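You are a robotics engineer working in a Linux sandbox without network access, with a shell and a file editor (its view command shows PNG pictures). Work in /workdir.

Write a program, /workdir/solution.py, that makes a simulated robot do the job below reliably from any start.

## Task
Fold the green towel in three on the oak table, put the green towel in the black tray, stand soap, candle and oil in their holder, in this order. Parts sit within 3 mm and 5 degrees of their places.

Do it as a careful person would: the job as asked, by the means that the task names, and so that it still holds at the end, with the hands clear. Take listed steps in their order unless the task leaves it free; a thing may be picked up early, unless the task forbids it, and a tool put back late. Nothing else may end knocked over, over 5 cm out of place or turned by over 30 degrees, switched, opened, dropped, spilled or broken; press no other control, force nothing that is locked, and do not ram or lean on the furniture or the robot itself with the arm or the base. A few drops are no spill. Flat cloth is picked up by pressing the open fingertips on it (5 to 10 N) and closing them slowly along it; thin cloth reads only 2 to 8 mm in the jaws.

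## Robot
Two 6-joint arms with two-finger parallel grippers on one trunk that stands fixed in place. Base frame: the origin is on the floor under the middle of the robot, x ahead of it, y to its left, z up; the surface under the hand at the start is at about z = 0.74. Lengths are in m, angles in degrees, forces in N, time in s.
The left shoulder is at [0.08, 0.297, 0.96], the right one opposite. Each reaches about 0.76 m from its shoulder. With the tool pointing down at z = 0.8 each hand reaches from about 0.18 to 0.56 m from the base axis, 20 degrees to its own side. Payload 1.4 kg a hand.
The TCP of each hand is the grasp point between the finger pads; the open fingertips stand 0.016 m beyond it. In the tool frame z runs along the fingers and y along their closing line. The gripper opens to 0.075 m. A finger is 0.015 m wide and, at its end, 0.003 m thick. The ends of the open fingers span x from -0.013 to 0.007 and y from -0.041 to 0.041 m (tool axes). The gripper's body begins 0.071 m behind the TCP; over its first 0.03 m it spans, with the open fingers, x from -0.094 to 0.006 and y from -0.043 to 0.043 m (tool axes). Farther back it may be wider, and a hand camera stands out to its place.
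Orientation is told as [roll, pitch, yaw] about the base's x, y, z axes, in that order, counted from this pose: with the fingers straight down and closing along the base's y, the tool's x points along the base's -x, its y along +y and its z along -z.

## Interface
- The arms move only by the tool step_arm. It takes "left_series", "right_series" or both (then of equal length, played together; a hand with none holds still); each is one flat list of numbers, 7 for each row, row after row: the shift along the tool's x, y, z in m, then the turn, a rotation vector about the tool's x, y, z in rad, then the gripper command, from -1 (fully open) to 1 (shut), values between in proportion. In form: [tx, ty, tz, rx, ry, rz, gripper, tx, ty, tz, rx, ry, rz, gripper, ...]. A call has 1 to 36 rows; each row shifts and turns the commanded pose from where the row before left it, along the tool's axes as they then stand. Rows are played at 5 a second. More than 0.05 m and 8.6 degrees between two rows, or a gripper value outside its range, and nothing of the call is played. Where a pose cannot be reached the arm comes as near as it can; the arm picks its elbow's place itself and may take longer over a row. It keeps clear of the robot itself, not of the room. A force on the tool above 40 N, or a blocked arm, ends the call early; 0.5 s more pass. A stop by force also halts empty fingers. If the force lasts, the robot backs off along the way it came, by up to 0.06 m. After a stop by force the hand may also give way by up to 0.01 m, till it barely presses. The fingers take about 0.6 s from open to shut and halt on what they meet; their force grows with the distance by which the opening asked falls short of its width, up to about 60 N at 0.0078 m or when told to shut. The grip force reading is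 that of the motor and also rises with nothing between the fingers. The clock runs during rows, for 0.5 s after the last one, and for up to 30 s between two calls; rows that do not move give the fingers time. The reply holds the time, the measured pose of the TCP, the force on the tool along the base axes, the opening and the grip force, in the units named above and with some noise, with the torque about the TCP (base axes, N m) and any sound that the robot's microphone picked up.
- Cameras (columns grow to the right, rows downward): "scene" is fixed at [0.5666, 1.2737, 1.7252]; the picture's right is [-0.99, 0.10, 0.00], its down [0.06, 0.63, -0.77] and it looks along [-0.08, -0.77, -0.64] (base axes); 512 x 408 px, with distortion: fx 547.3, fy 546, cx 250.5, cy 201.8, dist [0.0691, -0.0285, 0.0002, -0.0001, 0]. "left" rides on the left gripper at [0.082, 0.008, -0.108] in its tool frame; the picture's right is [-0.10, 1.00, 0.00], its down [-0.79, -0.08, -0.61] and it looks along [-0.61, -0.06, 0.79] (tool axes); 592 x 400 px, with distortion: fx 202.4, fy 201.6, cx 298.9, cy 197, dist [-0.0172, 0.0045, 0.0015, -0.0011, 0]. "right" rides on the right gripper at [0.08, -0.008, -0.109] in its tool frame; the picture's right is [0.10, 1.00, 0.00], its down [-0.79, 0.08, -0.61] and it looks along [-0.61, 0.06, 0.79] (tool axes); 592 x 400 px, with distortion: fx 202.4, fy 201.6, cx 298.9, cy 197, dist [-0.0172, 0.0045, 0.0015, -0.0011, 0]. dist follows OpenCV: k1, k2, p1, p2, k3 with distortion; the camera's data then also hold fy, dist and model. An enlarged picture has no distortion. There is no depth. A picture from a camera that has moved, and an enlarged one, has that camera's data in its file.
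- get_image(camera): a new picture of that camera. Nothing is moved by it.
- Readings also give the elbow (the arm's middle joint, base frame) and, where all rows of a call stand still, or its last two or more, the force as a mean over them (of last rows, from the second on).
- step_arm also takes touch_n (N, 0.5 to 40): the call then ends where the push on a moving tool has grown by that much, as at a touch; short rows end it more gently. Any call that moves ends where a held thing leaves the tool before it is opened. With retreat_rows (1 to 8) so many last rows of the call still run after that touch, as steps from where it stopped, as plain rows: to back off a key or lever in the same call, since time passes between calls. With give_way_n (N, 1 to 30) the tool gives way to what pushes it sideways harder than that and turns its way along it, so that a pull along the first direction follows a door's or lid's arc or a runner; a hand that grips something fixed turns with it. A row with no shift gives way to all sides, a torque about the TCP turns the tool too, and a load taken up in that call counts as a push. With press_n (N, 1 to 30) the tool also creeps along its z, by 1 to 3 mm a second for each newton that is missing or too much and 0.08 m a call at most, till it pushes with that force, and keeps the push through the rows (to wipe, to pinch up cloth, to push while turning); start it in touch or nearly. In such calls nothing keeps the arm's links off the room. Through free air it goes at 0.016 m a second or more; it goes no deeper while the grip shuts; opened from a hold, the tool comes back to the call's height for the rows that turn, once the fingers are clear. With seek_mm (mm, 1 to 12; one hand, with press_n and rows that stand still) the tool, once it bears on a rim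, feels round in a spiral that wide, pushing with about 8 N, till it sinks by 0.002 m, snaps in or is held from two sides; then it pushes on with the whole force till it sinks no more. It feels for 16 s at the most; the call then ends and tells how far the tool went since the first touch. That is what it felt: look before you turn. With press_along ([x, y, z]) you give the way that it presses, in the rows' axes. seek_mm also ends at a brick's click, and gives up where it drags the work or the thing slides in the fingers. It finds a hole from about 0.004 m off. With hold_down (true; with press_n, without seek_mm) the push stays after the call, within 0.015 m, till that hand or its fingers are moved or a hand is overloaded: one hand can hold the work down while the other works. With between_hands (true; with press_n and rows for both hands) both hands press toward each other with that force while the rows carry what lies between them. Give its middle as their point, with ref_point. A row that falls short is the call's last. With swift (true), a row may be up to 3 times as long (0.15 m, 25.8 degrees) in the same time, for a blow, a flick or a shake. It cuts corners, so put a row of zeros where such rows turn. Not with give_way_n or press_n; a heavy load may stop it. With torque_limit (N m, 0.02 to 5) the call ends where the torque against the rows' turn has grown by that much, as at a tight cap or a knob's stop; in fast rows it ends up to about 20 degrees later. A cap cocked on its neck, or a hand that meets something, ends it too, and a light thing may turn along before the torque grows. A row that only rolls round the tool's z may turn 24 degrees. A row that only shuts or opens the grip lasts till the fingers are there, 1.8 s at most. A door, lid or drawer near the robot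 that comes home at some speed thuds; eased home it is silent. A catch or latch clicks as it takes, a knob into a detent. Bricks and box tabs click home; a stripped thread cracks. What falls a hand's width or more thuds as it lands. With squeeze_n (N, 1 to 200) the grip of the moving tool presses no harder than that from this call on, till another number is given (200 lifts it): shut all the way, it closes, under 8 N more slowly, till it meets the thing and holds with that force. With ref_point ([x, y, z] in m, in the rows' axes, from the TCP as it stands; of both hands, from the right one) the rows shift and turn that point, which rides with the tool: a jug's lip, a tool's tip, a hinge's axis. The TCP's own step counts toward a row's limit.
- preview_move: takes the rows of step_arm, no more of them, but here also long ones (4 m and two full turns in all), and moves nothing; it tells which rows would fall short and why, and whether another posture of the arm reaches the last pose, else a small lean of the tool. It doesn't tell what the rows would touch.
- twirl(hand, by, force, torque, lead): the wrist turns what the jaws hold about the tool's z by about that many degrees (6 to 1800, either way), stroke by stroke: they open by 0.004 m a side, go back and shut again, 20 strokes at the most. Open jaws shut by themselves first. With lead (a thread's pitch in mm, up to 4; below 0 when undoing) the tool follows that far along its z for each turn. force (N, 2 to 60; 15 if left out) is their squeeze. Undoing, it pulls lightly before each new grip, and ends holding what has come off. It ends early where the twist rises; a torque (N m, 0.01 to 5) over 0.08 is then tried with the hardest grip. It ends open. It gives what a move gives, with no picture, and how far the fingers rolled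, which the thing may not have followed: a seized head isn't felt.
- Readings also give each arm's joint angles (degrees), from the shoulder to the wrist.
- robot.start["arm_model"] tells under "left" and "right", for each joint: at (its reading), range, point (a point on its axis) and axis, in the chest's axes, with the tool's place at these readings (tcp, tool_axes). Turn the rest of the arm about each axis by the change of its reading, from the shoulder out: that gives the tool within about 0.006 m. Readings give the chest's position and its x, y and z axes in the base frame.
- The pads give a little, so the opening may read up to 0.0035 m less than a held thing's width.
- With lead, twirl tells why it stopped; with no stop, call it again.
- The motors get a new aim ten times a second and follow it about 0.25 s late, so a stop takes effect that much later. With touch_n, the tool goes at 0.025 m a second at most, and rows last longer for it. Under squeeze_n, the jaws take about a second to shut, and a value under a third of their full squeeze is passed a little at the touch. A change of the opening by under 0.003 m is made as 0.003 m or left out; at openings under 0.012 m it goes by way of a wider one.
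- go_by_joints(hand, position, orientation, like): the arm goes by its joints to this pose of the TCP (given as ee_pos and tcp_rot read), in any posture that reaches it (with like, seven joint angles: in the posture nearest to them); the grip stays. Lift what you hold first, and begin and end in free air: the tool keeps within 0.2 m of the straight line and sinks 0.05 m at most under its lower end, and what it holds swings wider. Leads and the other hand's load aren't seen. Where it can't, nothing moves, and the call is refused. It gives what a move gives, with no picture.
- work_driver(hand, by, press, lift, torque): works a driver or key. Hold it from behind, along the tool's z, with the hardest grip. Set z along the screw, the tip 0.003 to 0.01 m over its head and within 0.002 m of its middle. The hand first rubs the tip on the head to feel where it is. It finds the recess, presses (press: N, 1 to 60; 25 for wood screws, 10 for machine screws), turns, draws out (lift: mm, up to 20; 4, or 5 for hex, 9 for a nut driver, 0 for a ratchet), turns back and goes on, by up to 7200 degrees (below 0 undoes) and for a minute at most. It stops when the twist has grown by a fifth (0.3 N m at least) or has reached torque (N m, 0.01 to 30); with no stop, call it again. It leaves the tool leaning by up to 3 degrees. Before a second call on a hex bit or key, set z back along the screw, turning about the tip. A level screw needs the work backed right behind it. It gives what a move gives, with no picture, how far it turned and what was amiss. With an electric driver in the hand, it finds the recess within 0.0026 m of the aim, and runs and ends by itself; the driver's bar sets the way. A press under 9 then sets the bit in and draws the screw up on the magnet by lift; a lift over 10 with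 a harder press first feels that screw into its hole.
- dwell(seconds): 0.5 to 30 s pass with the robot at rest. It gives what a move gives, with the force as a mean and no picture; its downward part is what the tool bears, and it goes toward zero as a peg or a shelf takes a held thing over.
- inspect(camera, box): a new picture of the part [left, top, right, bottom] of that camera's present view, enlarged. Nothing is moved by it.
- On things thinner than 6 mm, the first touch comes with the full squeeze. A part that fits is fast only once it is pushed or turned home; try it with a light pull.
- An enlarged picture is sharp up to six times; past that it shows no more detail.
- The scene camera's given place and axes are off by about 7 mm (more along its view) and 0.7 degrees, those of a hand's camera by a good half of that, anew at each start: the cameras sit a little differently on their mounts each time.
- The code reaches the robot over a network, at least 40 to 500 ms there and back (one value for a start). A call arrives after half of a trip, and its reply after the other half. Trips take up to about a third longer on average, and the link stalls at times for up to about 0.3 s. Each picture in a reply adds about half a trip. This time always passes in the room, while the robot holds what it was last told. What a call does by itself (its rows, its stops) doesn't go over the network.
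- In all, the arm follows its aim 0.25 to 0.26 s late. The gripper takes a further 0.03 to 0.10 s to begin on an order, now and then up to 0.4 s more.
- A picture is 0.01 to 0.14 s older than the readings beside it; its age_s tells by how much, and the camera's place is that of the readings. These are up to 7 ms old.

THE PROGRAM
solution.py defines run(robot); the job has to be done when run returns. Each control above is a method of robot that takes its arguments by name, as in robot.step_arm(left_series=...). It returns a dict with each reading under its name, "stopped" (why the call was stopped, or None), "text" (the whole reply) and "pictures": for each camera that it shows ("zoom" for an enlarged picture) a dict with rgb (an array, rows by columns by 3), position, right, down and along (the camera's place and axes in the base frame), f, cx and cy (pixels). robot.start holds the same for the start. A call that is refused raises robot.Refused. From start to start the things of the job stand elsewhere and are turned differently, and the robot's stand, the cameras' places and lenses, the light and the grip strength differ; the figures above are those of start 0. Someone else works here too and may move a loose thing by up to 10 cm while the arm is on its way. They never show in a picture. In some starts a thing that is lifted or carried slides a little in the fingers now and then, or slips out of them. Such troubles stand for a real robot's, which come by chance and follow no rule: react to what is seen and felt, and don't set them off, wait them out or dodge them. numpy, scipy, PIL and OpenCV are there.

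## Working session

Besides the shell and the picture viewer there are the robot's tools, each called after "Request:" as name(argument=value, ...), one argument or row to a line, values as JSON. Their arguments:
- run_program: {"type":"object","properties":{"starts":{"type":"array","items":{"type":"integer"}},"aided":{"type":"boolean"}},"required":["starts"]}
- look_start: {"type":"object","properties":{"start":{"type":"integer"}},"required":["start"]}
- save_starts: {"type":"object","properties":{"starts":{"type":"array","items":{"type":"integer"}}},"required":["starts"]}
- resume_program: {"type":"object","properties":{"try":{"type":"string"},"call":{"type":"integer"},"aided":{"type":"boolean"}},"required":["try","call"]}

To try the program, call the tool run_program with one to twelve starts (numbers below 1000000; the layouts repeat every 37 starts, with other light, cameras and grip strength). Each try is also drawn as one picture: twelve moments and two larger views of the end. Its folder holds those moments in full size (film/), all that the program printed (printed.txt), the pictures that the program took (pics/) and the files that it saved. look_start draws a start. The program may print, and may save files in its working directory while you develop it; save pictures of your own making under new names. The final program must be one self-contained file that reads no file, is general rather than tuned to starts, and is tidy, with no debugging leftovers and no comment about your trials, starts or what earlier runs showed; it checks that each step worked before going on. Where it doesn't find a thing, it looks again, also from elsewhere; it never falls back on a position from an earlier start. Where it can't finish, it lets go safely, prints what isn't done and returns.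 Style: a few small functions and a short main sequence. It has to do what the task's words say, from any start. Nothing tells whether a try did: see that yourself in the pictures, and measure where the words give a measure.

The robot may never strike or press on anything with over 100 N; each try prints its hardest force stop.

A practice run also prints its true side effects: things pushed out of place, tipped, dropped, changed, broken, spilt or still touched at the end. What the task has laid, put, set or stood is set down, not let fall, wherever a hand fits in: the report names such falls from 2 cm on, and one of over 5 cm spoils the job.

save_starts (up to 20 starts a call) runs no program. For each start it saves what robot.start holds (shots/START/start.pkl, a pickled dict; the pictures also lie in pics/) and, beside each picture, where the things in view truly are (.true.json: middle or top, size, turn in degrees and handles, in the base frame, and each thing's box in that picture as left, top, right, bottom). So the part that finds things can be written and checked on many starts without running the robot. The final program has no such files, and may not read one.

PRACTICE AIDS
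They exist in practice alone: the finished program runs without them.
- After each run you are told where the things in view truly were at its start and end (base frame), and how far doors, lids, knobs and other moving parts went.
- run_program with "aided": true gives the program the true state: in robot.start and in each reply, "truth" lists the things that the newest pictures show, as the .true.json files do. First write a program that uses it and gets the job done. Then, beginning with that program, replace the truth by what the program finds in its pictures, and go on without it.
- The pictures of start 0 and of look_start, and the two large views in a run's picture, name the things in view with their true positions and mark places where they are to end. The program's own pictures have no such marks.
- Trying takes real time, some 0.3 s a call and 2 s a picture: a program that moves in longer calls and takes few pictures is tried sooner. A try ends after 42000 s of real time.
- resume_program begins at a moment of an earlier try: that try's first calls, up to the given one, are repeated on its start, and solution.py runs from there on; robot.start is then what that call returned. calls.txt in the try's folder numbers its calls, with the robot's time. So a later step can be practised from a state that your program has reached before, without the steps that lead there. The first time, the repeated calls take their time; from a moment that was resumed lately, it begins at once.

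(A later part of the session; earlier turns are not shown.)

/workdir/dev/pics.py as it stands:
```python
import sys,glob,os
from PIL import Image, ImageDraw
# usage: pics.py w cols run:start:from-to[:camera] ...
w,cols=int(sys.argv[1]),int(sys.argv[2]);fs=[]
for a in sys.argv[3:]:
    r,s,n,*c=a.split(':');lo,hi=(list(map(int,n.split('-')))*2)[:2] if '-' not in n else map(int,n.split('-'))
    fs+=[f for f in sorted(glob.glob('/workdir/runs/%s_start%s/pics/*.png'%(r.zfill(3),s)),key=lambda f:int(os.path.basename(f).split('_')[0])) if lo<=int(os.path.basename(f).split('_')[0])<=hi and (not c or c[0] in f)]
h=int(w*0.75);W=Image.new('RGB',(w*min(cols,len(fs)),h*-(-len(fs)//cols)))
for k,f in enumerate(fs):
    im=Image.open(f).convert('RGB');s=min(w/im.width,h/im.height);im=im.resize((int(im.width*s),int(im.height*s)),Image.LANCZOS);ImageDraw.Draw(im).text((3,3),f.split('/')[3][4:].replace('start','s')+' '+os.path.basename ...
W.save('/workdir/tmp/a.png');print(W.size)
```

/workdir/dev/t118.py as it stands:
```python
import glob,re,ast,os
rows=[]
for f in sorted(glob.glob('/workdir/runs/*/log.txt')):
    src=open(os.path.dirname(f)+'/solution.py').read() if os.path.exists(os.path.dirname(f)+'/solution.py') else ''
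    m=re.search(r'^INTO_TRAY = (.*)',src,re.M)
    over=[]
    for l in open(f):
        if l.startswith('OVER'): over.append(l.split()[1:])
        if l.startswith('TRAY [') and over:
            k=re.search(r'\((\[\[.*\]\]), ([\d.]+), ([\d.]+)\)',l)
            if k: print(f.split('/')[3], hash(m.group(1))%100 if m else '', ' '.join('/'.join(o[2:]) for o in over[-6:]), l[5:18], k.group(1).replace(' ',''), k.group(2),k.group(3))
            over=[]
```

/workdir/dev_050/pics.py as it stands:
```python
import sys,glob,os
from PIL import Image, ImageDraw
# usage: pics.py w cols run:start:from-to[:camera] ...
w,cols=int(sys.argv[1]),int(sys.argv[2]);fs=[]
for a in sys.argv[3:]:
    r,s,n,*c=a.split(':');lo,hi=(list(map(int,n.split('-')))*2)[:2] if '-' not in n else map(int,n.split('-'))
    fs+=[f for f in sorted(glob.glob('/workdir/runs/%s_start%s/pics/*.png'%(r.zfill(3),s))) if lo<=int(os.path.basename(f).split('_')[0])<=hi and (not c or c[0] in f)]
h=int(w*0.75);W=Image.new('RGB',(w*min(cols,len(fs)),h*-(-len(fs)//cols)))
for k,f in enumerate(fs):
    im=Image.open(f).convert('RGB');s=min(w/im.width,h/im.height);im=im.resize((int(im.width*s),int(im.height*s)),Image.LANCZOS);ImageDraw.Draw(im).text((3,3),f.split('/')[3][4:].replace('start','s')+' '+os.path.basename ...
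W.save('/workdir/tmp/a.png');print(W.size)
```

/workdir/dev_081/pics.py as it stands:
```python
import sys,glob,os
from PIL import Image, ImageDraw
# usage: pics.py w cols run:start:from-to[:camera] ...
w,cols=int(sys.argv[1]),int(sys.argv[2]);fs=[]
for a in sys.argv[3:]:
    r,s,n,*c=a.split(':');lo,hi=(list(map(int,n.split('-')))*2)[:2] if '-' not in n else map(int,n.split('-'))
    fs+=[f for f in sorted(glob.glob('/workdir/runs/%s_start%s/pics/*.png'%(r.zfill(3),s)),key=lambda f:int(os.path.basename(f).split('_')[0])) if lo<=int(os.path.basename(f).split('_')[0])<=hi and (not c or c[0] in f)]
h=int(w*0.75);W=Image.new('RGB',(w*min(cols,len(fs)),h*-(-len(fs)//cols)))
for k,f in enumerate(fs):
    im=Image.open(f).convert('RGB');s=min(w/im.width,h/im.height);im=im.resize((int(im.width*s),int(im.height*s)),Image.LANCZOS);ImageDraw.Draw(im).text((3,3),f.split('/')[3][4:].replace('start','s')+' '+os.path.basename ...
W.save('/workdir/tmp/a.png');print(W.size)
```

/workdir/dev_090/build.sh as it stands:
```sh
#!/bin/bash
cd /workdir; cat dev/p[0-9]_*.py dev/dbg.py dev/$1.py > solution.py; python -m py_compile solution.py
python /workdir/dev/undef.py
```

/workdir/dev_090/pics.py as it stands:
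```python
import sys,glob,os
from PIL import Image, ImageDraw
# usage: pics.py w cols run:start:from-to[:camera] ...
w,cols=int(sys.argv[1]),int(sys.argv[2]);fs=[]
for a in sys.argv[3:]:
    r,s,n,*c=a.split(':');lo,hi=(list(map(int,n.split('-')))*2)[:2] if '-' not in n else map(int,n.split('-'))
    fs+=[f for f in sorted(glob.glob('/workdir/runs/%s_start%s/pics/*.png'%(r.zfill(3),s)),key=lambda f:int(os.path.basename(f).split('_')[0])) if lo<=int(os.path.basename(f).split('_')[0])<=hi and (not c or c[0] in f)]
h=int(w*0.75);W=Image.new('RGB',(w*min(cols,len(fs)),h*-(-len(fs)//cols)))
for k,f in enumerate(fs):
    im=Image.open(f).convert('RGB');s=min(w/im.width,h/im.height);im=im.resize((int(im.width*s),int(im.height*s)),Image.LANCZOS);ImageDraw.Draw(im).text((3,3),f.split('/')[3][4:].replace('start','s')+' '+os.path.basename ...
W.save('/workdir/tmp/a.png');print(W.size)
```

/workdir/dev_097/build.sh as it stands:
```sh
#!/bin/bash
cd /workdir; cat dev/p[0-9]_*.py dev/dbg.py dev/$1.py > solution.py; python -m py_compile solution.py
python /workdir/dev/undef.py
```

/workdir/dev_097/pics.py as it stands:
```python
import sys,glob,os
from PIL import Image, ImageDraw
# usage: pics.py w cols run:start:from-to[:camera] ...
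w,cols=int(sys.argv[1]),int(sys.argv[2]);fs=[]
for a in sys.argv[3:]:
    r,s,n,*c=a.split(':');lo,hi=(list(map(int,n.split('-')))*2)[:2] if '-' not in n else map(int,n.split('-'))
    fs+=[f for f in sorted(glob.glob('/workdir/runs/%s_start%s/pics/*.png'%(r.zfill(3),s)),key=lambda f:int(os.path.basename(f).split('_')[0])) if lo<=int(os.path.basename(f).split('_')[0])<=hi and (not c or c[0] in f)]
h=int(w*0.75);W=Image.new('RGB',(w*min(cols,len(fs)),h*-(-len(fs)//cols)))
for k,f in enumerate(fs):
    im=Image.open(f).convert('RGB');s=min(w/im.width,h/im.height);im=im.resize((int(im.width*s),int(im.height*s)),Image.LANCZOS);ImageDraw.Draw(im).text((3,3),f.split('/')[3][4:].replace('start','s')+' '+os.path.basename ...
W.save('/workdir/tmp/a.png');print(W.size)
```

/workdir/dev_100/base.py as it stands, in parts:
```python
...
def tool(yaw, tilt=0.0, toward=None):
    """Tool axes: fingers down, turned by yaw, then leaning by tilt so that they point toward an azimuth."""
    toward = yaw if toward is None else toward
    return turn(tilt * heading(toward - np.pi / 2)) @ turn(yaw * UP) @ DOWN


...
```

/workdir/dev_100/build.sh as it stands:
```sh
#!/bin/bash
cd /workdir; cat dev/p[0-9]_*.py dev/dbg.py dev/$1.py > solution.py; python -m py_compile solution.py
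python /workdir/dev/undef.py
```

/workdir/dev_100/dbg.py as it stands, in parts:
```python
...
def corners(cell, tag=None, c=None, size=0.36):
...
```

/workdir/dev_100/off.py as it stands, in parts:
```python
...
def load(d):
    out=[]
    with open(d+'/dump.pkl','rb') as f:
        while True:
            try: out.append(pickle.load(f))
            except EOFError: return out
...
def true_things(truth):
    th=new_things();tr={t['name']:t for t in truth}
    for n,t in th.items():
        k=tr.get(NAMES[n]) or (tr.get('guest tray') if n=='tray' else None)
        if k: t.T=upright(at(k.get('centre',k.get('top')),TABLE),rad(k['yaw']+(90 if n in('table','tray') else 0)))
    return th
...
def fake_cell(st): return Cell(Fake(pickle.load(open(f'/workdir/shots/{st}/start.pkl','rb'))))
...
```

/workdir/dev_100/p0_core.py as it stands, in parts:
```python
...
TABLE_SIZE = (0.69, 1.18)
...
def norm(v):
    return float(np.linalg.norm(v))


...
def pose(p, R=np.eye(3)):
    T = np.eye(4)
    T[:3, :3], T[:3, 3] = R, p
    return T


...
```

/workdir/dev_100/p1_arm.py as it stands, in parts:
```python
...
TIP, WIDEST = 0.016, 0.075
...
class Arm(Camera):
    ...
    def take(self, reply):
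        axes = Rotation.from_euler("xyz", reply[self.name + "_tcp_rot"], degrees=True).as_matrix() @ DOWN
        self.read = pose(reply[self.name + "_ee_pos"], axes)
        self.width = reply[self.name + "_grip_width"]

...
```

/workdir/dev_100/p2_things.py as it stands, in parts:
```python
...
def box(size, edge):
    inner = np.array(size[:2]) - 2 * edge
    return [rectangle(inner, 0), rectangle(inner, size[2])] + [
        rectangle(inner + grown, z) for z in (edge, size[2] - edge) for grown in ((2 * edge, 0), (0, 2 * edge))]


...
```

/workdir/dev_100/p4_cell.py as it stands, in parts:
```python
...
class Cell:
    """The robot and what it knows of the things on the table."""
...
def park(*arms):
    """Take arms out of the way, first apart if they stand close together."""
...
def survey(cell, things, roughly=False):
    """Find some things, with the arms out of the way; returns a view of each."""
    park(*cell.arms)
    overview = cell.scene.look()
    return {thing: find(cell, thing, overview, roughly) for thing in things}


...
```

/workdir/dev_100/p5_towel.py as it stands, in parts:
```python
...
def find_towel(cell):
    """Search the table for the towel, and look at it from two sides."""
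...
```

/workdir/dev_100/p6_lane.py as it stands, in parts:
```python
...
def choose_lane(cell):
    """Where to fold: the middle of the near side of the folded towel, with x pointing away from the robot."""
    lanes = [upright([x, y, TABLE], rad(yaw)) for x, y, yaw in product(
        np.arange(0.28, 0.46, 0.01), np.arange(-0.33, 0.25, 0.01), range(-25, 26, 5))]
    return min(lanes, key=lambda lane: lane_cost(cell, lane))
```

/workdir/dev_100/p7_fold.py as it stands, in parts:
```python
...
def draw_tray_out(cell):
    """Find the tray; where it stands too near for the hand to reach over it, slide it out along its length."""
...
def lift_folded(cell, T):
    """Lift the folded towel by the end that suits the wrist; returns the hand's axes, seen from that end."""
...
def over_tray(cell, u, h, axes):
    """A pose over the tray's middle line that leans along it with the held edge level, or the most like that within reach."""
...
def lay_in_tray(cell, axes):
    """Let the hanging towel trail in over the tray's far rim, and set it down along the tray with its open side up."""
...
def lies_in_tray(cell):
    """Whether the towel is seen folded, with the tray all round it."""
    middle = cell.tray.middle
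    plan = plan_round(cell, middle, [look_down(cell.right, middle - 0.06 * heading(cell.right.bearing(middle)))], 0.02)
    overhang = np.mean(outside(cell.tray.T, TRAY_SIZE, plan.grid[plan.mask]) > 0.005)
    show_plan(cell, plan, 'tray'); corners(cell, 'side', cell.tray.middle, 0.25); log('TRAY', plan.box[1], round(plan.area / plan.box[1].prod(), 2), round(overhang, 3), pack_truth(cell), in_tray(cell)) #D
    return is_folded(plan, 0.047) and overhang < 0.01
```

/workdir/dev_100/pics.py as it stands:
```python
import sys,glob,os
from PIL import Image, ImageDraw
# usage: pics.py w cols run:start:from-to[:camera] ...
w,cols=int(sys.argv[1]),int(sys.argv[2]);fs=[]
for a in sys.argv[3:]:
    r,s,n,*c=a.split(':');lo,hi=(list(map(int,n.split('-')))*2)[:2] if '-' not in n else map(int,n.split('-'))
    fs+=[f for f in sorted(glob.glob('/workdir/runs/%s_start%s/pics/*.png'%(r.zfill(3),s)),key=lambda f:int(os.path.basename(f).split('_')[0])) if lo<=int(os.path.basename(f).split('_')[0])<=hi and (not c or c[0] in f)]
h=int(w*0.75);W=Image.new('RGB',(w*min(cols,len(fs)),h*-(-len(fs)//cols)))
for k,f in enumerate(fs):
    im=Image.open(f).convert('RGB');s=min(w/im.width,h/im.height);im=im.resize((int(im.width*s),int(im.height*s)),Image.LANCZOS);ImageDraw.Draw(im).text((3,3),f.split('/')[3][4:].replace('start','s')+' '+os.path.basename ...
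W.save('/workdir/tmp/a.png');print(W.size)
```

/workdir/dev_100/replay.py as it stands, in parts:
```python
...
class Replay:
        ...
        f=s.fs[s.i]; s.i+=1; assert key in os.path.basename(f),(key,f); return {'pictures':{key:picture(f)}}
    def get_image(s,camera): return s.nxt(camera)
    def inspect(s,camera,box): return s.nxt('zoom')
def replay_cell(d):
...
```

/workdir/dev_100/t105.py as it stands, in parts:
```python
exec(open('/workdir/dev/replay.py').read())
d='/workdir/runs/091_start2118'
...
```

```bash
cd /workdir; cat dev/off.py | cut -c1-200; cat dev/x19.py | cut -c1-220; sed -n '/^def quick_cell/,/^def [a-z]*(/p' dev/dbg.py | head -14 | cut -c1-220; grep -n "def reaches" -A8 dev/p*.py | cut -c1-200;  grep -n "def slack" -A12 dev/p*.py | cut -c1-200; grep -n "def joints_for" -A28 dev/p*.py | cut -d- -f3- | cut -c1-200
```

```text
# offline helpers
import glob
exec(''.join(open(f).read() for f in sorted(glob.glob('/workdir/dev/p[0-9]_*.py'))))
import pickle,json,time,sys
from PIL import Image
np.set_printoptions(precision=3,suppress=True,linewidth=220)
NAMES={'table':'oak table','tray':'black tray','holder':'stone holder','soap':'guest soap','candle':'votive candle','oil':'bath oil','towel':'green towel'}
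def load(d):
    out=[]
    with open(d+'/dump.pkl','rb') as f:
        while True:
            try: out.append(pickle.load(f))
            except EOFError: return out
class Fake:
    def __init__(s,start): s.start=start
def img(v): return np.ascontiguousarray((np.clip(v.rgb,0,1)*255).astype(np.uint8))
def sheet(ims,cols,w,path='/workdir/tmp/a.png'):
    h=max(int(im.shape[0]*w/im.shape[1]) for im in ims);W=Image.new('RGB',(w*min(cols,len(ims)),h*((len(ims)+cols-1)//cols)))
    for k,im in enumerate(ims): W.paste(Image.fromarray(im).resize((w,int(im.shape[0]*w/im.shape[1])),Image.LANCZOS),(w*(k%cols),h*(k//cols)))
    W.save(path)
def draw(im,v,pts,col=(0,255,255),closed=True):
    cv2.polylines(im,[(np.clip(v.pixels(pts),-1e4,1e4)*16).round().astype(np.int32)],closed,col,1,cv2.LINE_AA,4)
def true_things(truth):
    th=new_things();tr={t['name']:t for t in truth}
    for n,t in th.items():
        k=tr.get(NAMES[n]) or (tr.get('guest tray') if n=='tray' else None)
        if k: t.T=upright(at(k.get('centre',k.get('top')),TABLE),rad(k['yaw']+(90 if n in('table','tray') else 0)))
    return th
def picture(f):
    p=json.load(open(f[:-4]+'.json'));p['rgb']=np.asarray(Image.open(f).convert('RGB'));return p
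def fake_cell(st): return Cell(Fake(pickle.load(open(f'/workdir/shots/{st}/start.pkl','rb'))))
def run_cell(d,tag='cal'):
    s=pickle.load(open(f'{d}/state_{tag}.pkl','rb')); c=Cell(Fake(s['start']))
    for cam,e in zip((c.left,c.right,c.scene),s['errors']): cam.errors=e
    for k,T in s['things'].items(): c.things[k].T=T
    return c
def experiment(robot):
    cell = quick_cell(robot); cell.lane = choose_lane(cell)
    i = [3,10,12,15,16,19,24,26,28,29,30,36].index(start_number(robot))
    a, b = (10, 30, 45)[i % 3], (70, 90, 110)[i // 4]
    log('VARIANT', a, b)
    def go():
        T = fold_towel(cell, a)
        cell.extra['pack'] = T; save_state(cell, 'pack')
        lay_in_tray(cell, lift_folded(cell, T), b)
        log('DONE', lies_in_tray(cell))
    attempt(go)
def quick_cell(robot):
    """A cell with the calibration of an earlier run of the same start."""
    import glob
    cell = Cell(robot); cell.extra = {}; print('START', start_number(robot))
    for f in sorted(glob.glob('/workdir/runs/*/state_cal.pkl'), reverse=True):
        try: d = pickle.load(open(f, 'rb'))
        except Exception: continue
        if 'first' in d and np.allclose(d['first'], cell.scene.first) and len(d['errors'][0]) == len(cell.left.errors):
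            for c, e in zip((cell.left, cell.right, cell.scene), d['errors']): c.errors = e
            for k, T in d['things'].items(): cell.things[k].T = T
            cell.extra = d['extra']; break
    else:
        persist(cell, get_bearings, 3)
        if 'truth' in robot.start: report_things(cell)
dev/p1_arm.py:164:    def reaches(self, T, slack=8):
dev/p1_arm.py-165-        """Whether a pose lies well within the joints' ranges and keeps the hand off the wall and the robot's body."""
dev/p1_arm.py-166-        if self.slack(T) < slack or apply(inverse(self.wall) @ T, ENVELOPE)[:, 0].max() > 0:
dev/p1_arm.py-167-            return False
dev/p1_arm.py-168-        hand = apply(self.to_read(T), ENVELOPE)
dev/p1_arm.py-169-        return (np.abs(hand) > DECK).any(1).all() and distance.cdist(hand[:, :2], POSTS).min() > 0.07
dev/p1_arm.py-170-
dev/p1_arm.py-171-    def off_wall(self, T):
dev/p1_arm.py-172-        """A pose, drawn back till the whole arm is on this side of the wall."""
dev/p1_arm.py:136:    def slack(self, T):
dev/p1_arm.py-137-        return joints_for(self.shoulder, T, self.errors[:6])[1]
dev/p1_arm.py-138-
dev/p1_arm.py-139-    def within_range(self, read):
dev/p1_arm.py-140-        """A pose as read, leant outward about the fingertips or else bent, as far as the joints' ranges ask."""
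dev/p1_arm.py-141-        tip, axis = pose(apply(read, TIP * UP)), heading(self.bearing(read[:3, 3]) - np.pi / 2)
dev/p1_arm.py-142-        leant = (tip @ pose(0, turn(lean * axis)) @ inverse(tip) @ read for lean in rad(np.arange(0, 15, 0.5)))
dev/p1_arm.py-143-        bent = pose_for(self.shoulder, np.clip(joints_for(self.shoulder, read)[0], *JOINT_RANGE))
dev/p1_arm.py-144-        return next((T for T in leant if joints_for(self.shoulder, T)[1] >= 0), bent)
dev/p1_arm.py-145-
dev/p1_arm.py-146-    def bearing(self, point):
dev/p1_arm.py-147-        return azimuth(point - self.shoulder)
dev/p1_arm.py-148-
dev/p0_core.py:130:def joints_for(shoulder, T, offsets=0.0):
    """Joint angles for a tool pose, and the degrees left to the nearest limit (below zero: out of reach)."""
    w = apply(T, WRIST) - shoulder
    swing = azimuth(w)
    M = turn(-swing * UP) @ T[:3, :3]
    pitch = np.arctan2(-M[0, 2], -M[2, 2])
    r = np.hypot(w[0], w[1]) - 0.02 + WRIST_DROP * np.sin(pitch)
    h = w[2] + WRIST_DROP * np.cos(pitch)
    c = (r * r + h * h - UPPER_ARM ** 2 - FOREARM ** 2) / (2 * UPPER_ARM * FOREARM)
    bend = np.arccos(np.clip(c, -1, 1))
    lift = np.arctan2(r, h) - np.arctan2(FOREARM * np.sin(bend), UPPER_ARM + FOREARM * np.cos(bend))
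    q = np.array([swing, lift, bend, wrap(np.pi + pitch - lift - bend - FOREARM_KINK),
                  np.arcsin(np.clip(M[1, 2], -1, 1)), np.arctan2(-M[1, 0], M[1, 1])])
    slack = np.degrees(min((q - offsets - JOINT_RANGE[0]).min(), (JOINT_RANGE[1] - q + offsets).min()))
    return q, slack - 100 * max(abs(c) - 1, 0)


def pose_for(shoulder, q):
    pitch = q[1] + q[2] + q[3] + FOREARM_KINK - np.pi
    r = 0.02 + UPPER_ARM * np.sin(q[1]) + FOREARM * np.sin(q[1] + q[2]) - WRIST_DROP * np.sin(pitch)
    h = UPPER_ARM * np.cos(q[1]) + FOREARM * np.cos(q[1] + q[2]) - WRIST_DROP * np.cos(pitch)
    R = turn(q[0] * UP) @ turn([0, pitch, 0]) @ turn([q[4], 0, 0]) @ turn(q[5] * UP) @ DOWN
    return pose(shoulder + r * heading(q[0]) + h * UP - R @ WRIST, R)


# ---------------------------------------------------------------- pictures

WOOD = np.array([1.0, 0.72, 0.42])
```

```bash
cd /workdir; for s in 2106 2122; do ls runs/100_start$s/pics | grep png | sort -n | awk -F_ '$1>=200 && $1<=228' | tr '\n' ' '; echo; done; python dev/pics.py 400 4 100:2106:204-227:zoom 100:2122:204-227:zoom 100:2123:222-245:zoom
```

```text
202_left.png 203_right.png 204_scene.png 205_zoom.png 207_scene.png 208_zoom.png 210_right.png 218_scene.png 219_zoom.png 225_right.png 226_scene.png 227_zoom.png 
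204_left.png 205_right.png 206_scene.png 207_zoom.png 209_scene.png 210_zoom.png 212_right.png 219_scene.png 220_zoom.png 225_right.png 226_scene.png 227_zoom.png 
(1600, 900)
```

View /workdir/tmp/a.png

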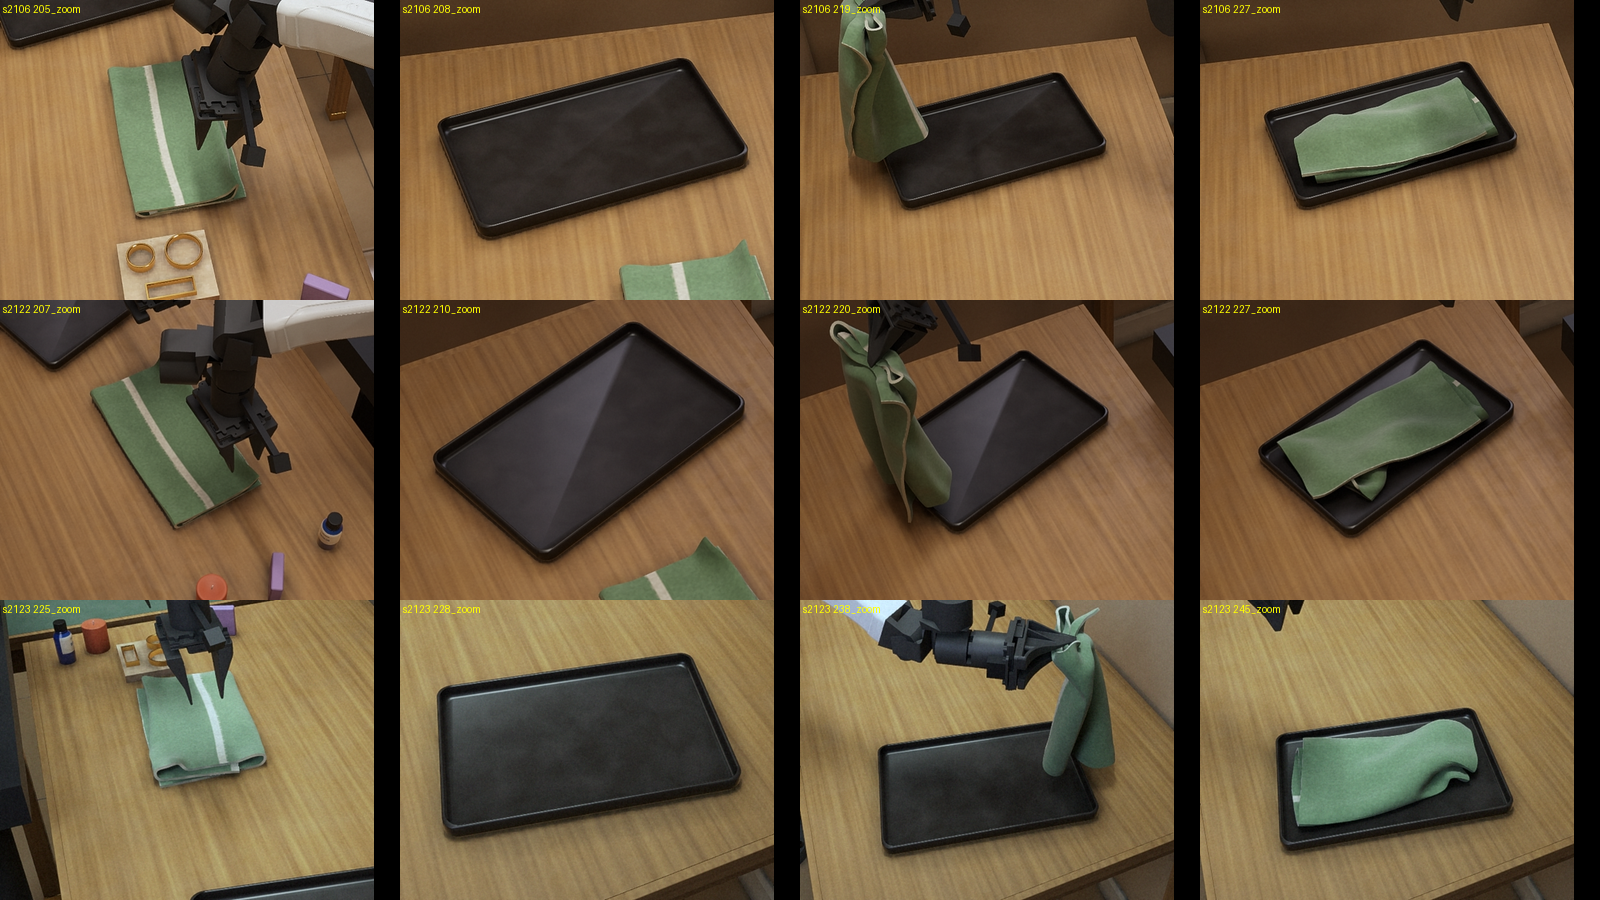

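```bash
cd /workdir; for r in $(ls runs | cut -d_ -f1 | sort -u); do f=$(ls runs/${r}_*/solution.py 2>/dev/null | head -1); [ -n "$f" ] && echo "$r $(grep -h '^INTO_TRAY' $f)"; done | awk '{k=$0; sub(/^[0-9]+ /,"",k); if (k!=p) print; p=k}'; python dev/t118.py | head -60 | cut -c1-190; cat dev/x18.py | cut -c1-200; grep -n "def let_go" -A14 dev/p*.py | cut -d- -f3- | cut -c1-200
```

```text
024 INTO_TRAY = [(0.18, 0.255), (0.11, 0.225), (0.02, 0.155), (-0.065, 0.075), (-0.098, 0.03)]
030 INTO_TRAY = [(0.18, 0.255), (0.11, 0.225), (0.02, 0.155), (-0.072, 0.075), (-0.107, 0.03)]
036 INTO_TRAY = [(0.18, 0.3), (0.18, 0.255), (0.11, 0.225), (0.02, 0.155), (-0.072, 0.075), (-0.107, 0.03)]
062 
063 INTO_TRAY = [(0.18, 0.3), (0.18, 0.255), (0.11, 0.225), (0.02, 0.155), (-0.072, 0.075), (-0.107, 0.03)]
075 
076 INTO_TRAY = [(0.18, 0.3), (0.18, 0.255), (0.11, 0.225), (0.02, 0.155), (-0.072, 0.075), (-0.107, 0.03)]
036_start12 15 70.0/0/0 70.0/0/0 70.0/0/0 69.23076923076923/0/0 56.92307692307692/0/0 50.0/0/0 [0.328 0.164] [[146,0,20],[-146,0,24],[153,131,28],[-122,130,30]] 0.32 0.777
036_start15 15 70.0/0/0 70.0/0/0 70.0/0/0 69.23076923076923/0/0 46.92307692307692/0/0 35.0/0/0 [0.314 0.19 ] [[73,0,17],[-73,0,22],[-94,277,28],[33,291,34]] 0.33 0.775
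036_start16 15 90.0/0/0 90.0/0/0 90.0/0/0 78.46153846153845/0/0 48.84615384615385/5/0 35.0/5/0 [0.338 0.179] [[155,0,15],[-155,0,16],[108,130,19],[-95,107,24]] 0.32 0.788
036_start19 15 90.0/0/0 90.0/0/0 85.0/0/0 48.46153846153845/-5/0 23.846153846153847/-15/0 5.0/-15/0 [0.311 0.186] [[81,0,13],[-81,0,15],[82,277,26],[-51,291,26]] 0.35 0.775
036_start3 15 70.0/0/0 70.0/0/0 70.0/0/0 69.23076923076923/0/0 56.92307692307692/0/0 50.0/0/0 [0.34  0.152] [[53,0,8],[-53,0,16],[-70,290,16],[79,289,25]] 0.31 0.782
036_start36 15 105.0/0/0 105.0/0/0 95.0/0/0 82.6923076923077/5/0 55.769230769230774/5/0 40.0/0/0 [0.313 0.187] [[71,0,19],[-71,0,29],[-79,284,31],[47,286,45]] 0.34 0.785
037_start0 15 50/0/0 45/0/0 30/0/0 25/0/0 25/0/0 25/0/0 [0.323 0.211] [[149,0,16],[-149,0,17],[160,125,27],[-132,152,29]] 0.36 0.772
037_start4 15 40/0/0 40/0/0 40/0/0 40/0/0 40/0/0 40/0/0 [0.329 0.192] [[54,0,8],[-54,0,14],[-108,293,18],[51,293,31]] 0.37 0.771
038_start1 15 40/0/0 40/0/0 40/0/0 40/0/0 25/0/0 15/0/0 [0.325 0.164] [[143,0,14],[-143,0,16],[160,112,17],[-134,145,30]] 0.34 0.774
038_start11 15 55/0/0 55/0/0 55/0/0 55/0/0 55/0/0 55/0/0 [0.328 0.175] [[147,0,14],[-147,0,14],[161,113,22],[-127,157,30]] 0.34 0.781
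038_start14 15 95/-20/2 85/-20/2 75/-5/1 55/0/0 55/0/0 55/0/0 [0.324 0.188] [[74,0,8],[-74,0,14],[-114,291,19],[38,293,25]] 0.37 0.768
038_start20 15 55/0/0 55/0/0 55/0/0 55/0/0 40/0/0 35/-5/0 [0.317 0.182] [[148,0,14],[-148,0,16],[157,111,30],[-136,150,31]] 0.36 0.772
038_start21 15 45/0/0 40/0/0 25/0/0 25/0/0 25/0/0 25/0/0 [0.321 0.172] [[147,0,10],[-147,0,17],[165,115,17],[-127,153,26]] 0.36 0.773
038_start5 15 80/-5/0 75/-5/0 70/-5/0 55/-5/0 55/-5/0 55/-10/0 [0.326 0.175] [[145,0,13],[-145,0,17],[174,113,27],[-119,152,34]] 0.36 0.774
038_start6 15 70/-5/1 65/-5/1 50/0/0 25/0/0 25/0/0 25/0/0 [0.326 0.172] [[32,0,8],[-32,0,11],[1,281,17],[156,245,25]] 0.32 0.783
040_start18 15 75/0/0 70/0/0 50/0/0 45/0/0 45/0/0 45/0/0 [0.321 0.174] [[63,0,13],[-63,0,15],[102,293,16],[-54,294,36]] 0.37 0.776
040_start2 15 60/-5/0 60/0/0 45/0/0 45/0/0 45/0/0 45/0/0 [0.342 0.183] [[58,0,8],[-58,0,11],[-98,292,15],[63,291,32]] 0.36 0.78
040_start25 15 55/0/0 50/0/0 45/0/0 45/0/0 45/0/0 45/0/0 [0.314 0.16 ] [[148,0,13],[-148,0,17],[-134,146,32],[159,118,35]] 0.34 0.775
040_start27 15 50/0/0 45/0/0 45/0/0 45/0/0 45/0/0 45/0/0 [0.322 0.17 ] [[148,0,13],[-148,0,17],[160,128,26],[-128,153,38]] 0.36 0.778
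040_start31 15 45/0/0 45/0/0 45/0/0 45/0/0 35/0/0 25/0/0 [0.322 0.175] [[64,0,15],[-64,0,19],[111,292,20],[-42,296,31]] 0.35 0.771
040_start32 15 55/0/0 50/0/0 45/0/0 45/0/0 45/0/0 45/0/0 [0.332 0.169] [[148,0,10],[-148,0,21],[167,113,25],[-125,157,29]] 0.36 0.773
040_start33 15 50/0/0 45/0/0 45/0/0 45/0/0 45/0/0 45/0/0 [0.324 0.171] [[149,0,15],[-149,0,16],[-123,147,20],[167,114,20]] 0.34 0.779
040_start35 15 45/0/0 45/0/0 45/0/0 45/0/0 45/0/0 30/0/0 [0.324 0.182] [[45,0,8],[-45,0,8],[-109,281,14],[23,284,26]] 0.35 0.785
049_start17 15 65/0/1 65/0/0 45/0/0 55/0/0 55/-5/0 50/-10/0 [0.315 0.191] [[148,0,12],[-148,0,14],[-137,153,30],[153,127,38]] 0.36 0.778
049_start201 15 45/0/0 45/0/0 45/0/0 45/0/0 45/0/0 30/0/0 [0.325 0.162] [[47,0,8],[-47,0,13],[-100,284,16],[54,286,28]] 0.33 0.786
049_start204 15 45/0/0 45/0/0 45/0/0 45/0/0 45/0/0 40/0/0 [0.341 0.17 ] [[31,0,8],[-31,0,12],[-44,291,14],[98,282,21]] 0.3 0.782
049_start207 15 65/0/0 60/0/0 45/0/0 45/0/0 45/0/0 45/0/0 [0.32  0.178] [[149,0,16],[-149,0,16],[-159,115,34],[132,152,37]] 0.36 0.777
049_start209 15 45/0/0 45/0/0 45/0/0 40/0/0 10/0/0 0/0/0 [0.34  0.168] [[53,0,14],[-53,0,16],[58,289,22],[-39,291,29]] 0.33 0.78
049_start300 15 45/0/0 45/0/0 45/0/0 45/0/0 45/0/0 45/0/0 [0.311 0.175] [[66,0,8],[-66,0,14],[-119,292,17],[33,287,28]] 0.35 0.772
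049_start301 15 75/-10/0 70/-10/0 70/-5/0 60/-5/0 50/-5/0 45/-10/0 [0.32  0.173] [[142,0,13],[-142,0,15],[-119,137,20],[173,92,23]] 0.33 0.785
049_start34 15 80/-10/1 80/-5/1 65/-5/0 45/0/0 45/0/0 45/0/0 [0.32  0.175] [[139,0,14],[-139,0,17],[173,95,17],[-119,128,31]] 0.33 0.79
049_start5319 15 50/0/0 45/0/0 45/0/0 45/0/0 45/0/0 30/0/0 [0.323 0.175] [[148,0,16],[-148,0,17],[167,118,21],[-123,148,34]] 0.36 0.775
049_start65 15 45/0/0 45/0/0 45/0/0 45/0/0 40/0/0 30/0/0 [0.324 0.176] [[148,0,16],[-148,0,17],[-168,117,21],[125,149,32]] 0.37 0.772
049_start7 15 45/0/0 45/0/0 45/0/0 45/0/0 45/0/0 35/0/0 [0.337 0.168] [[140,0,10],[-140,0,15],[159,99,25],[-124,148,30]] 0.34 0.783
050_start200 15 57/0/0 52/0/0 52/0/0 52/0/0 52/0/0 42/0/0 [0.33  0.173] [[149,0,14],[-149,0,15],[169,100,28],[-117,152,37]] 0.35 0.784
050_start201 15 52/0/0 52/0/0 52/0/0 52/0/0 37/0/0 27/0/0 [0.321 0.169] [[45,0,11],[-45,0,13],[-67,296,17],[89,275,33]] 0.34 0.785
050_start204 15 52/0/0 52/0/0 52/0/0 52/0/0 22/0/0 12/-5/0 [0.337 0.181] [[147,0,14],[-147,0,17],[171,108,24],[-121,145,32]] 0.36 0.775
050_start207 15 72/0/0 67/0/0 52/0/0 52/0/0 52/0/0 52/0/0 [0.322 0.171] [[147,0,12],[-147,0,16],[-131,149,26],[161,125,30]] 0.36 0.775
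050_start208 15 72/-5/0 67/-5/0 52/0/0 52/0/0 52/0/0 52/0/0 [0.325 0.167] [[52,0,11],[-52,0,15],[151,273,18],[0,292,29]] 0.35 0.775
050_start209 15 52/0/0 52/0/0 52/0/0 47/0/0 17/0/0 7/0/0 [0.322 0.189] [[58,0,15],[-58,0,16],[-47,293,21],[101,293,24]] 0.35 0.774
050_start302 15 72/0/0 67/0/0 52/0/0 52/0/0 52/0/0 52/0/0 [0.327 0.177] [[147,0,14],[-147,0,14],[175,92,25],[-112,151,37]] 0.36 0.777
050_start303 15 52/0/0 52/0/0 52/0/0 52/0/0 27/0/0 17/0/0 [0.324 0.175] [[148,0,14],[-148,0,16],[-123,148,33],[170,105,37]] 0.36 0.778
050_start305 15 52/0/0 52/0/0 52/0/0 52/0/0 52/0/0 47/0/0 [0.321 0.171] [[57,0,10],[-57,0,14],[-76,297,16],[79,281,31]] 0.35 0.781
050_start306 15 67/0/0 62/0/0 52/0/0 52/0/0 52/0/0 52/0/0 [0.322 0.176] [[148,0,14],[-148,0,15],[158,106,15],[-128,148,36]] 0.36 0.777
050_start7 15 52/0/0 52/0/0 52/0/0 52/0/0 27/0/0 17/-5/0 [0.324 0.168] [[146,0,19],[-146,0,22],[126,144,25],[-168,131,27]] 0.35 0.776
051_start204 15 52/0/0 52/0/0 52/0/0 52/0/0 22/0/0 12/0/0 [0.333 0.167] [[149,0,14],[-149,0,16],[161,109,23],[-122,148,34]] 0.34 0.786
051_start304 15 52/0/0 52/0/0 52/0/0 52/0/0 32/0/0 22/0/0 [0.315 0.191] [[63,0,17],[-63,0,17],[-41,294,19],[91,287,21]] 0.36 0.778
051_start32 15 62/0/0 57/0/0 52/0/0 52/0/0 52/0/0 52/0/0 [0.317 0.169] [[169,0,14],[-169,0,16],[97,120,17],[-95,135,32]] 0.36 0.773
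051_start45 15 52/0/0 52/0/0 52/0/0 52/0/0 32/0/0 22/-5/0 [0.326 0.17 ] [[62,0,12],[-62,0,14],[-125,283,22],[25,294,25]] 0.36 0.78
051_start8 15 52/0/0 52/0/0 52/0/0 52/0/0 32/0/0 22/0/0 [0.318 0.196] [[147,0,16],[-147,0,27],[166,115,27],[-128,150,29]] 0.36 0.778
052_start119 15 52/0/0 52/0/0 52/0/0 52/0/0 22/0/0 12/0/0 [0.355 0.171] [[23,0,3],[-23,0,11],[-83,31,40],[-207,196,42]] 0.33 0.79
052_start156 15 52/0/0 52/0/0 52/0/0 52/0/0 27/-5/0 12/0/0 [0.322 0.187] [[147,0,9],[-147,0,18],[163,109,22],[-128,153,25]] 0.37 0.775
052_start304 15 52/0/0 52/0/0 52/0/0 52/0/0 22/0/0 12/0/0 [0.321 0.189] [[69,0,8],[-69,0,15],[120,286,27],[-35,294,27]] 0.37 0.773
052_start45 15 52/0/0 52/0/0 52/0/0 52/0/0 22/0/0 12/-5/0 [0.319 0.178] [[61,0,13],[-61,0,25],[99,294,26],[-57,292,28]] 0.37 0.775
052_start82 15 52/0/0 52/0/0 52/0/0 52/0/0 22/0/0 12/0/0 [0.326 0.196] [[146,0,12],[-146,0,22],[171,103,23],[-119,155,27]] 0.37 0.773
053_start119 15 52/0/0 52/0/0 52/0/0 52/0/0 22/0/0 12/0/0 [0.331 0.186] [[146,0,8],[-146,0,23],[-123,151,25],[166,105,31]] 0.36 0.775
053_start156 15 52/0/0 52/0/0 52/0/0 52/0/0 22/0/0 12/0/0 [0.317 0.199] [[147,0,15],[-147,0,16],[-133,143,26],[159,118,28]] 0.37 0.773
053_start304 15 52/0/0 52/0/0 52/0/0 52/0/0 27/-5/0 12/0/0 [0.326 0.188] [[63,0,12],[-63,0,19],[-124,275,22],[27,293,29]] 0.36 0.783
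053_start8 15 52/0/0 52/0/0 52/0/0 52/0/0 27/-5/0 12/0/0 [0.318 0.189] [[148,0,13],[-148,0,16],[163,116,20],[-129,143,31]] 0.36 0.774
053_start82 15 52/0/0 52/0/0 52/0/0 52/0/0 22/0/0 12/0/0 [0.317 0.198] [[147,0,12],[-147,0,20],[-133,147,28],[159,131,31]] 0.36 0.774
def experiment(robot):
    cell = quick_cell(robot); cell.lane = choose_lane(cell)
    def go():
        T = fold_towel(cell)
        cell.extra['pack'] = T; save_state(cell, 'pack')
        lay_in_tray(cell, lift_folded(cell, T))
        log('DONE', lies_in_tray(cell))
    attempt(go)
dev/p5_towel.py:229:def let_go(*arms, opening=0.055):
    set_jaws(arms, opening, 7)
    move({arm: [T, arm.eased(arm.raised(T, CLEAR))] for arm in arms for T in [shifted(arm.T, 0.02 * UP)]})


def tip_pose(cell, arm, tip, twist, leeway, inset=0.036, like=None):
    point = tip.point + inset * (1 + 0.27 * abs(twist)) * heading(azimuth(tip.inward) - twist / 5)
    return pinch_pose(cell, arm, point, azimuth(tip.inward) + twist, leeway, like)


def pinch_tip(cell, arm, tip, twist, leeway, within=0.04):
    """Look closely at a tip of the towel, and pinch up a ridge turned by about twist from its middle line; returns by how much."""
    def aim(inset, like):
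        poses = (tip_pose(cell, arm, tip, twist, leeway + more, inset, like) for more in (0, 15, 30, 45))
        return next((T for T in poses if T is not None), like)
```

Request:
save_starts(
  starts=[2106,2122,2123],
)

```text
shots/2106: start.pkl, pics/000_scene.true.json, pics/000_right.true.json, pics/000_left.true.json
shots/2122: start.pkl, pics/000_scene.true.json, pics/000_right.true.json, pics/000_left.true.json
shots/2123: start.pkl, pics/000_scene.true.json, pics/000_right.true.json, pics/000_left.true.json
```

```bash
cd /workdir; cat > dev/t119.py <<'EOF'
exec(open('/workdir/dev/replay.py').read())
def log(*a): pass
d='/workdir/runs/100_start'+sys.argv[1]
cell=replay_cell(d)
names=[os.path.basename(f) for f in cell.robot.fs][3:]
calls=[l.split() for l in open(d+'/calls.txt') if l.split()[-1] in ('get_image','inspect')]
print(sys.argv[1],len(names),len(calls),[(n,c[0]) for n,c in zip(names,calls) if n==sys.argv[2]+'_scene.png'],'reach',norm((cell.tray.middle-cell.right.shoulder)[:2]))
EOF
sleep 5; ls shots/2106 shots/2122 shots/2123 | head -3; (python dev/t119.py 2106 207 & python dev/t119.py 2122 209 & python dev/t119.py 2123 227 & wait) 2>&1 | tail
```

```text
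shots/2106:
pics
start.pkl
2123 164 164 [('227_scene.png', '195')] reach 0.6238729156019042
2122 122 122 [('209_scene.png', '182')] reach 0.4205830447568675
2106 155 155 [('207_scene.png', '180')] reach 0.5719070909453131
```

```bash
cd /workdir; cat > dev/t120.py <<'EOF'
exec(open('/workdir/dev/off.py').read())
out=[]
def log(*a): out.append('%d/%d/%d'%a[3:])
for st in range(37):
    cell=fake_cell(st); tr=json.load(open(f'/workdir/shots/{st}/pics/000_scene.true.json'))
    tr=tr if isinstance(tr,list) else tr['things']
    th=true_things(tr)
    if th['tray'].T is None: continue
    cell.tray.T=th['tray'].T
    tx=th['table'].T[0,3] if th['table'].T is not None else 0.535
    cell.left.wall=cell.right.wall=pose([tx+TABLE_SIZE[0]/2,0,0])
    axes=tool(np.pi/2*0,0); out.clear()
    for u,h in ((0.18,0.3),(0.23,0.3),(0.23,0.255)): over_tray(cell,u,h,axes)
    print(round(norm((cell.tray.middle-cell.right.shoulder)[:2]),2),st,out,flush=True)
EOF
timeout 500 python dev/t120.py | sort | awk 'NR%2==1 || NR>24'; cat > dev/x35.py <<'EOF'
def experiment(robot):
    exec(open('/workdir/tmp/variant.py').read(), globals())
    now = robot.start; p = np.array(robot.get_image(camera='scene')['pictures']['scene']['position'])
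    starts = {n: pickle.load(open('/workdir/shots/%d/start.pkl' % n, 'rb')) for n in STARTS}
    n = min(starts, key=lambda n: norm(p - starts[n]['pictures']['scene']['position']))
    robot.start = starts[n]; cell = Cell(robot); cell.extra = {'gauge': 0}
    e, th = pickle.load(open('/workdir/runs/100_start%d/replay_cal.pkl' % n, 'rb'))
    for c, x in zip((cell.left, cell.right, cell.scene), e): c.errors = x
    for k, T in th.items(): cell.things[k].T = T
    cell.left.wall = cell.right.wall = cell.table.T @ pose([TABLE_SIZE[0] / 2, 0, 0])
    for a in cell.arms: a.take(now); a.opening = min(a.width, WIDEST)
    survey(cell, cell.items); cell.lane = choose_lane(cell); cell.folded = True
    T = find_towel(cell).box[0]
    draw_tray_out(cell)
    lay_in_tray(cell, lift_folded(cell, T))
    log('DONE', lies_in_tray(cell))
    park(*cell.arms); corners(cell, 'end', cell.tray.middle, 0.25)
EOF
cat > tmp/variant.py <<'EOF'
STARTS = (2106, 2122, 2123)
INTO_TRAY = [(0.23, 0.3), (0.23, 0.255), (0.11, 0.225), (0.02, 0.155), (-0.072, 0.075), (-0.107, 0.03)]
EOF
dev/build.sh x35; sed -n 194p runs/100_start2123/calls.txt;  sed -n 181p runs/100_start2122/calls.txt;  sed -n 179p runs/100_start2106/calls.txt
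```

```text
0.16 8 ['52/0/0', '52/0/0', '52/0/0']
0.33 29 ['52/0/0', '52/0/0', '52/0/0']
0.36 7 ['52/0/0', '52/0/0', '52/0/0']
0.38 16 ['52/0/0', '52/0/0', '52/0/0']
0.39 4 ['52/0/0', '52/0/0', '52/0/0']
0.41 31 ['52/0/0', '62/0/0', '57/0/0']
0.43 20 ['52/0/0', '62/0/0', '57/0/0']
0.44 11 ['57/0/0', '62/0/0', '57/0/0']
0.44 27 ['57/0/0', '67/0/0', '62/0/0']
0.45 0 ['57/0/0', '67/0/0', '62/0/0']
0.45 36 ['57/0/0', '67/0/0', '62/0/0']
0.46 28 ['62/0/0', '72/0/0', '67/0/0']
0.47 32 ['62/0/0', '72/0/0', '67/0/0']
0.48 10 ['67/0/0', '72/0/0', '67/0/0']
0.48 2 ['62/0/0', '72/0/0', '67/0/0']
0.48 9 ['62/0/0', '72/0/0', '67/0/0']
0.51 23 ['72/0/0', '82/0/0', '77/0/0']
0.52 22 ['72/0/0', '87/0/0', '82/0/0']
0.53 3 ['72/-5/0', '87/0/1', '82/0/1']
0.54 18 ['77/0/0', '87/-5/1', '82/-5/1']
0.54 6 ['77/0/0', '87/-5/1', '87/0/0']
0.55 17 ['82/0/0', '92/-5/1', '87/-5/1']
0.55 5 ['77/-5/0', '82/-5/1', '77/-5/1']
0.58 34 ['87/-5/1', '97/-10/2', '92/-10/2']
0.62 14 ['97/-15/2', '102/-20/6', '102/-15/6']
UNDEFINED {'STARTS'}
194 434.3 s step_arm
181 361.3 s step_arm
179 372.9 s step_arm
```

Request:
resume_program(
  try="100_start2122",
  call=181,
  aided=true,
)

```text
start 2122: the program ran to its end; ended at 420 s after 38 calls; force stops 0; side effects: none; picture: runs/102_start2122/film.png
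truly, at the start (base frame, m): green towel middle [0.469, -0.099, 0.765], its own corners [[0.353, -0.045, 0.748], [0.461, -0.045, 0.743], [0.6, -0.169, 0.747], [0.479, -0.032, 0.75]], 22% lying open; oak table top [0.535, -0.08, 0.74], turned 90.0 degrees; guest tray top [0.475, -0.433, 0.745], turned -71.0 degrees; stone holder middle [0.438, 0.415, 0.755], turned 68.0 degrees; guest soap middle [0.455, 0.261, 0.77], turned 58.0 degrees; votive candle middle [0.411, 0.117, 0.767], turned -176.0 degrees; bath oil middle [0.289, 0.164, 0.782], turned 98.0 degrees; black tray middle [0.475, -0.433, 0.751], turned -71.0 degrees
truly, at the end (base frame, m): green towel middle [0.479, -0.423, 0.756], its own corners [[0.635, -0.448, 0.753], [0.353, -0.525, 0.755], [0.333, -0.373, 0.774], [0.628, -0.336, 0.774]], 34% lying open; oak table top [0.535, -0.08, 0.74], turned 90.0 degrees; guest tray top [0.475, -0.433, 0.745], turned -71.0 degrees; stone holder middle [0.438, 0.415, 0.755], turned 68.0 degrees; guest soap middle [0.455, 0.261, 0.77], turned 58.0 degrees; votive candle middle [0.553, 0.239, 0.767], turned -155.0 degrees; bath oil middle [0.343, 0.235, 0.782], turned 109.0 degrees
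```

Request:
resume_program(
  try="100_start2106",
  call=179,
  aided=true,
)

```text
start 2106: the program ran to its end; ended at 435 s after 38 calls; force stops 0; side effects: none; picture: runs/103_start2106/film.png
truly, at the start (base frame, m): green towel middle [0.496, -0.226, 0.766], its own corners [[0.381, -0.168, 0.749], [0.489, -0.171, 0.743], [0.604, -0.307, 0.75], [0.5, -0.17, 0.749]], 21% lying open; oak table top [0.585, -0.28, 0.74], turned 90.0 degrees; guest tray top [0.549, -0.621, 0.745], turned -78.0 degrees; stone holder middle [0.512, 0.023, 0.755], turned 0.0 degrees; guest soap middle [0.346, 0.041, 0.77], turned -14.0 degrees; votive candle middle [0.409, 0.149, 0.767], turned 152.0 degrees; bath oil middle [0.396, -0.034, 0.782], turned -89.0 degrees; black pebble middle [0.41, 0.581, 0.748], turned -93.0 degrees; red pebble middle [0.495, 0.588, 0.749], turned -95.0 degrees; candle cup middle [0.58, 0.58, 0.746], turned 90.0 degrees; grey pebble middle [0.411, 0.724, 0.749], turned -86.0 degrees; candle cup middle [0.58, 0.66, 0.746], turned 90.0 degrees; white pebble middle [0.494, 0.735, 0.748], turned -84.0 degrees
truly, at the end (base frame, m): green towel middle [0.545, -0.608, 0.755], its own corners [[0.676, -0.597, 0.753], [0.421, -0.71, 0.757], [0.401, -0.558, 0.774], [0.692, -0.513, 0.764]], 37% lying open; oak table top [0.585, -0.28, 0.74], turned 90.0 degrees; guest tray top [0.549, -0.621, 0.745], turned -78.0 degrees; stone holder middle [0.512, 0.023, 0.755], turned 0.0 degrees; guest soap middle [0.313, 0.116, 0.77], turned -36.0 degrees; votive candle middle [0.409, 0.149, 0.767], turned 152.0 degrees; bath oil middle [0.49, 0.21, 0.782], turned 26.0 degrees
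```

Request:
resume_program(
  try="100_start2123",
  call=194,
  aided=true,
)

```text
start 2123: the program ran to its end; ended at 497 s after 37 calls; force stops 0; side effects: none; picture: runs/104_start2123/film.png
truly, at the start (base frame, m): green towel middle [0.451, -0.462, 0.771], its own corners [[0.401, -0.347, 0.745], [0.481, -0.419, 0.743], [0.513, -0.597, 0.743], [0.479, -0.403, 0.752]], 17% lying open; oak table top [0.535, -0.38, 0.74], turned 90.0 degrees; guest tray top [0.489, -0.754, 0.745], turned -101.0 degrees; stone holder middle [0.401, 0.047, 0.755], turned 89.0 degrees; guest soap middle [0.356, -0.156, 0.77], turned -73.0 degrees; votive candle middle [0.472, -0.171, 0.767], turned -62.0 degrees; bath oil middle [0.218, -0.051, 0.782], turned 90.0 degrees
truly, at the end (base frame, m): green towel middle [0.487, -0.751, 0.758], its own corners [[0.613, -0.752, 0.751], [0.337, -0.793, 0.756], [0.38, -0.638, 0.764], [0.655, -0.724, 0.774]], 33% lying open; oak table top [0.535, -0.38, 0.74], turned 90.0 degrees; guest tray top [0.489, -0.754, 0.745], turned -101.0 degrees; stone holder middle [0.401, 0.047, 0.755], turned 89.0 degrees; guest soap middle [0.554, 0.108, 0.77], turned -20.0 degrees; votive candle middle [0.316, 0.138, 0.767], turned -79.0 degrees; bath oil middle [0.256, 0.109, 0.782], turned 77.0 degrees; black pebble middle [0.359, 0.481, 0.748], turned -93.0 degrees; grey pebble middle [0.361, 0.624, 0.749], turned -86.0 degrees
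```

```bash
cd /workdir; cp solution_100.py solution.py; grep -h "^OVER\|^TRAY \|^DONE" runs/10[234]_*/log.txt | cut -c1-150; python - <<'EOF'
import glob
from PIL import Image
W=Image.new('RGB',(1500,400))
for k,d in enumerate(sorted(glob.glob('/workdir/runs/10[234]_*'))):
    W.paste(Image.open(glob.glob(d+'/dbg_*_end.png')[0]).resize((500,400)),(500*k,0))
W.save('/workdir/tmp/a.png')
EOF
```

```text
OVER 0.23 0.3 52 0 0
OVER 0.23 0.255 52 0 0
OVER 0.11 0.225 52 0 0
OVER 0.02 0.155 52 0 0
OVER -0.072 0.075 52 0 0
OVER -0.107 0.03 47 0 0
TRAY [0.319 0.159] 0.93 0.0 ([[146, 0, 13], [-146, 0, 15], [-125, 152, 34], [169, 110, 34]], 0.34, 0.774) [-8.  7.]
DONE True
OVER 0.23 0.3 97 -15 2
OVER 0.23 0.255 92 -15 2
OVER 0.11 0.225 72 -5 0
OVER 0.02 0.155 57 0 0
OVER -0.072 0.075 52 0 0
OVER -0.107 0.03 52 0 0
TRAY [0.327 0.187] 0.85 0.0 ([[139, 0, 13], [-139, 0, 17], [188, 70, 24], [-96, 147, 34]], 0.37, 0.779) [-14.  -1.]
DONE True
OVER 0.23 0.3 102 -30 6
OVER 0.23 0.255 92 -30 6
OVER 0.11 0.225 82 -5 1
OVER 0.02 0.155 62 0 0
OVER -0.072 0.075 52 0 0
OVER -0.107 0.03 52 0 0
TRAY [0.316 0.183] 0.8 0.0 ([[140, 0, 11], [-140, 0, 16], [-74, 147, 24], [185, 22, 34]], 0.33, 0.786) [-3. -3.]
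DONE True
```

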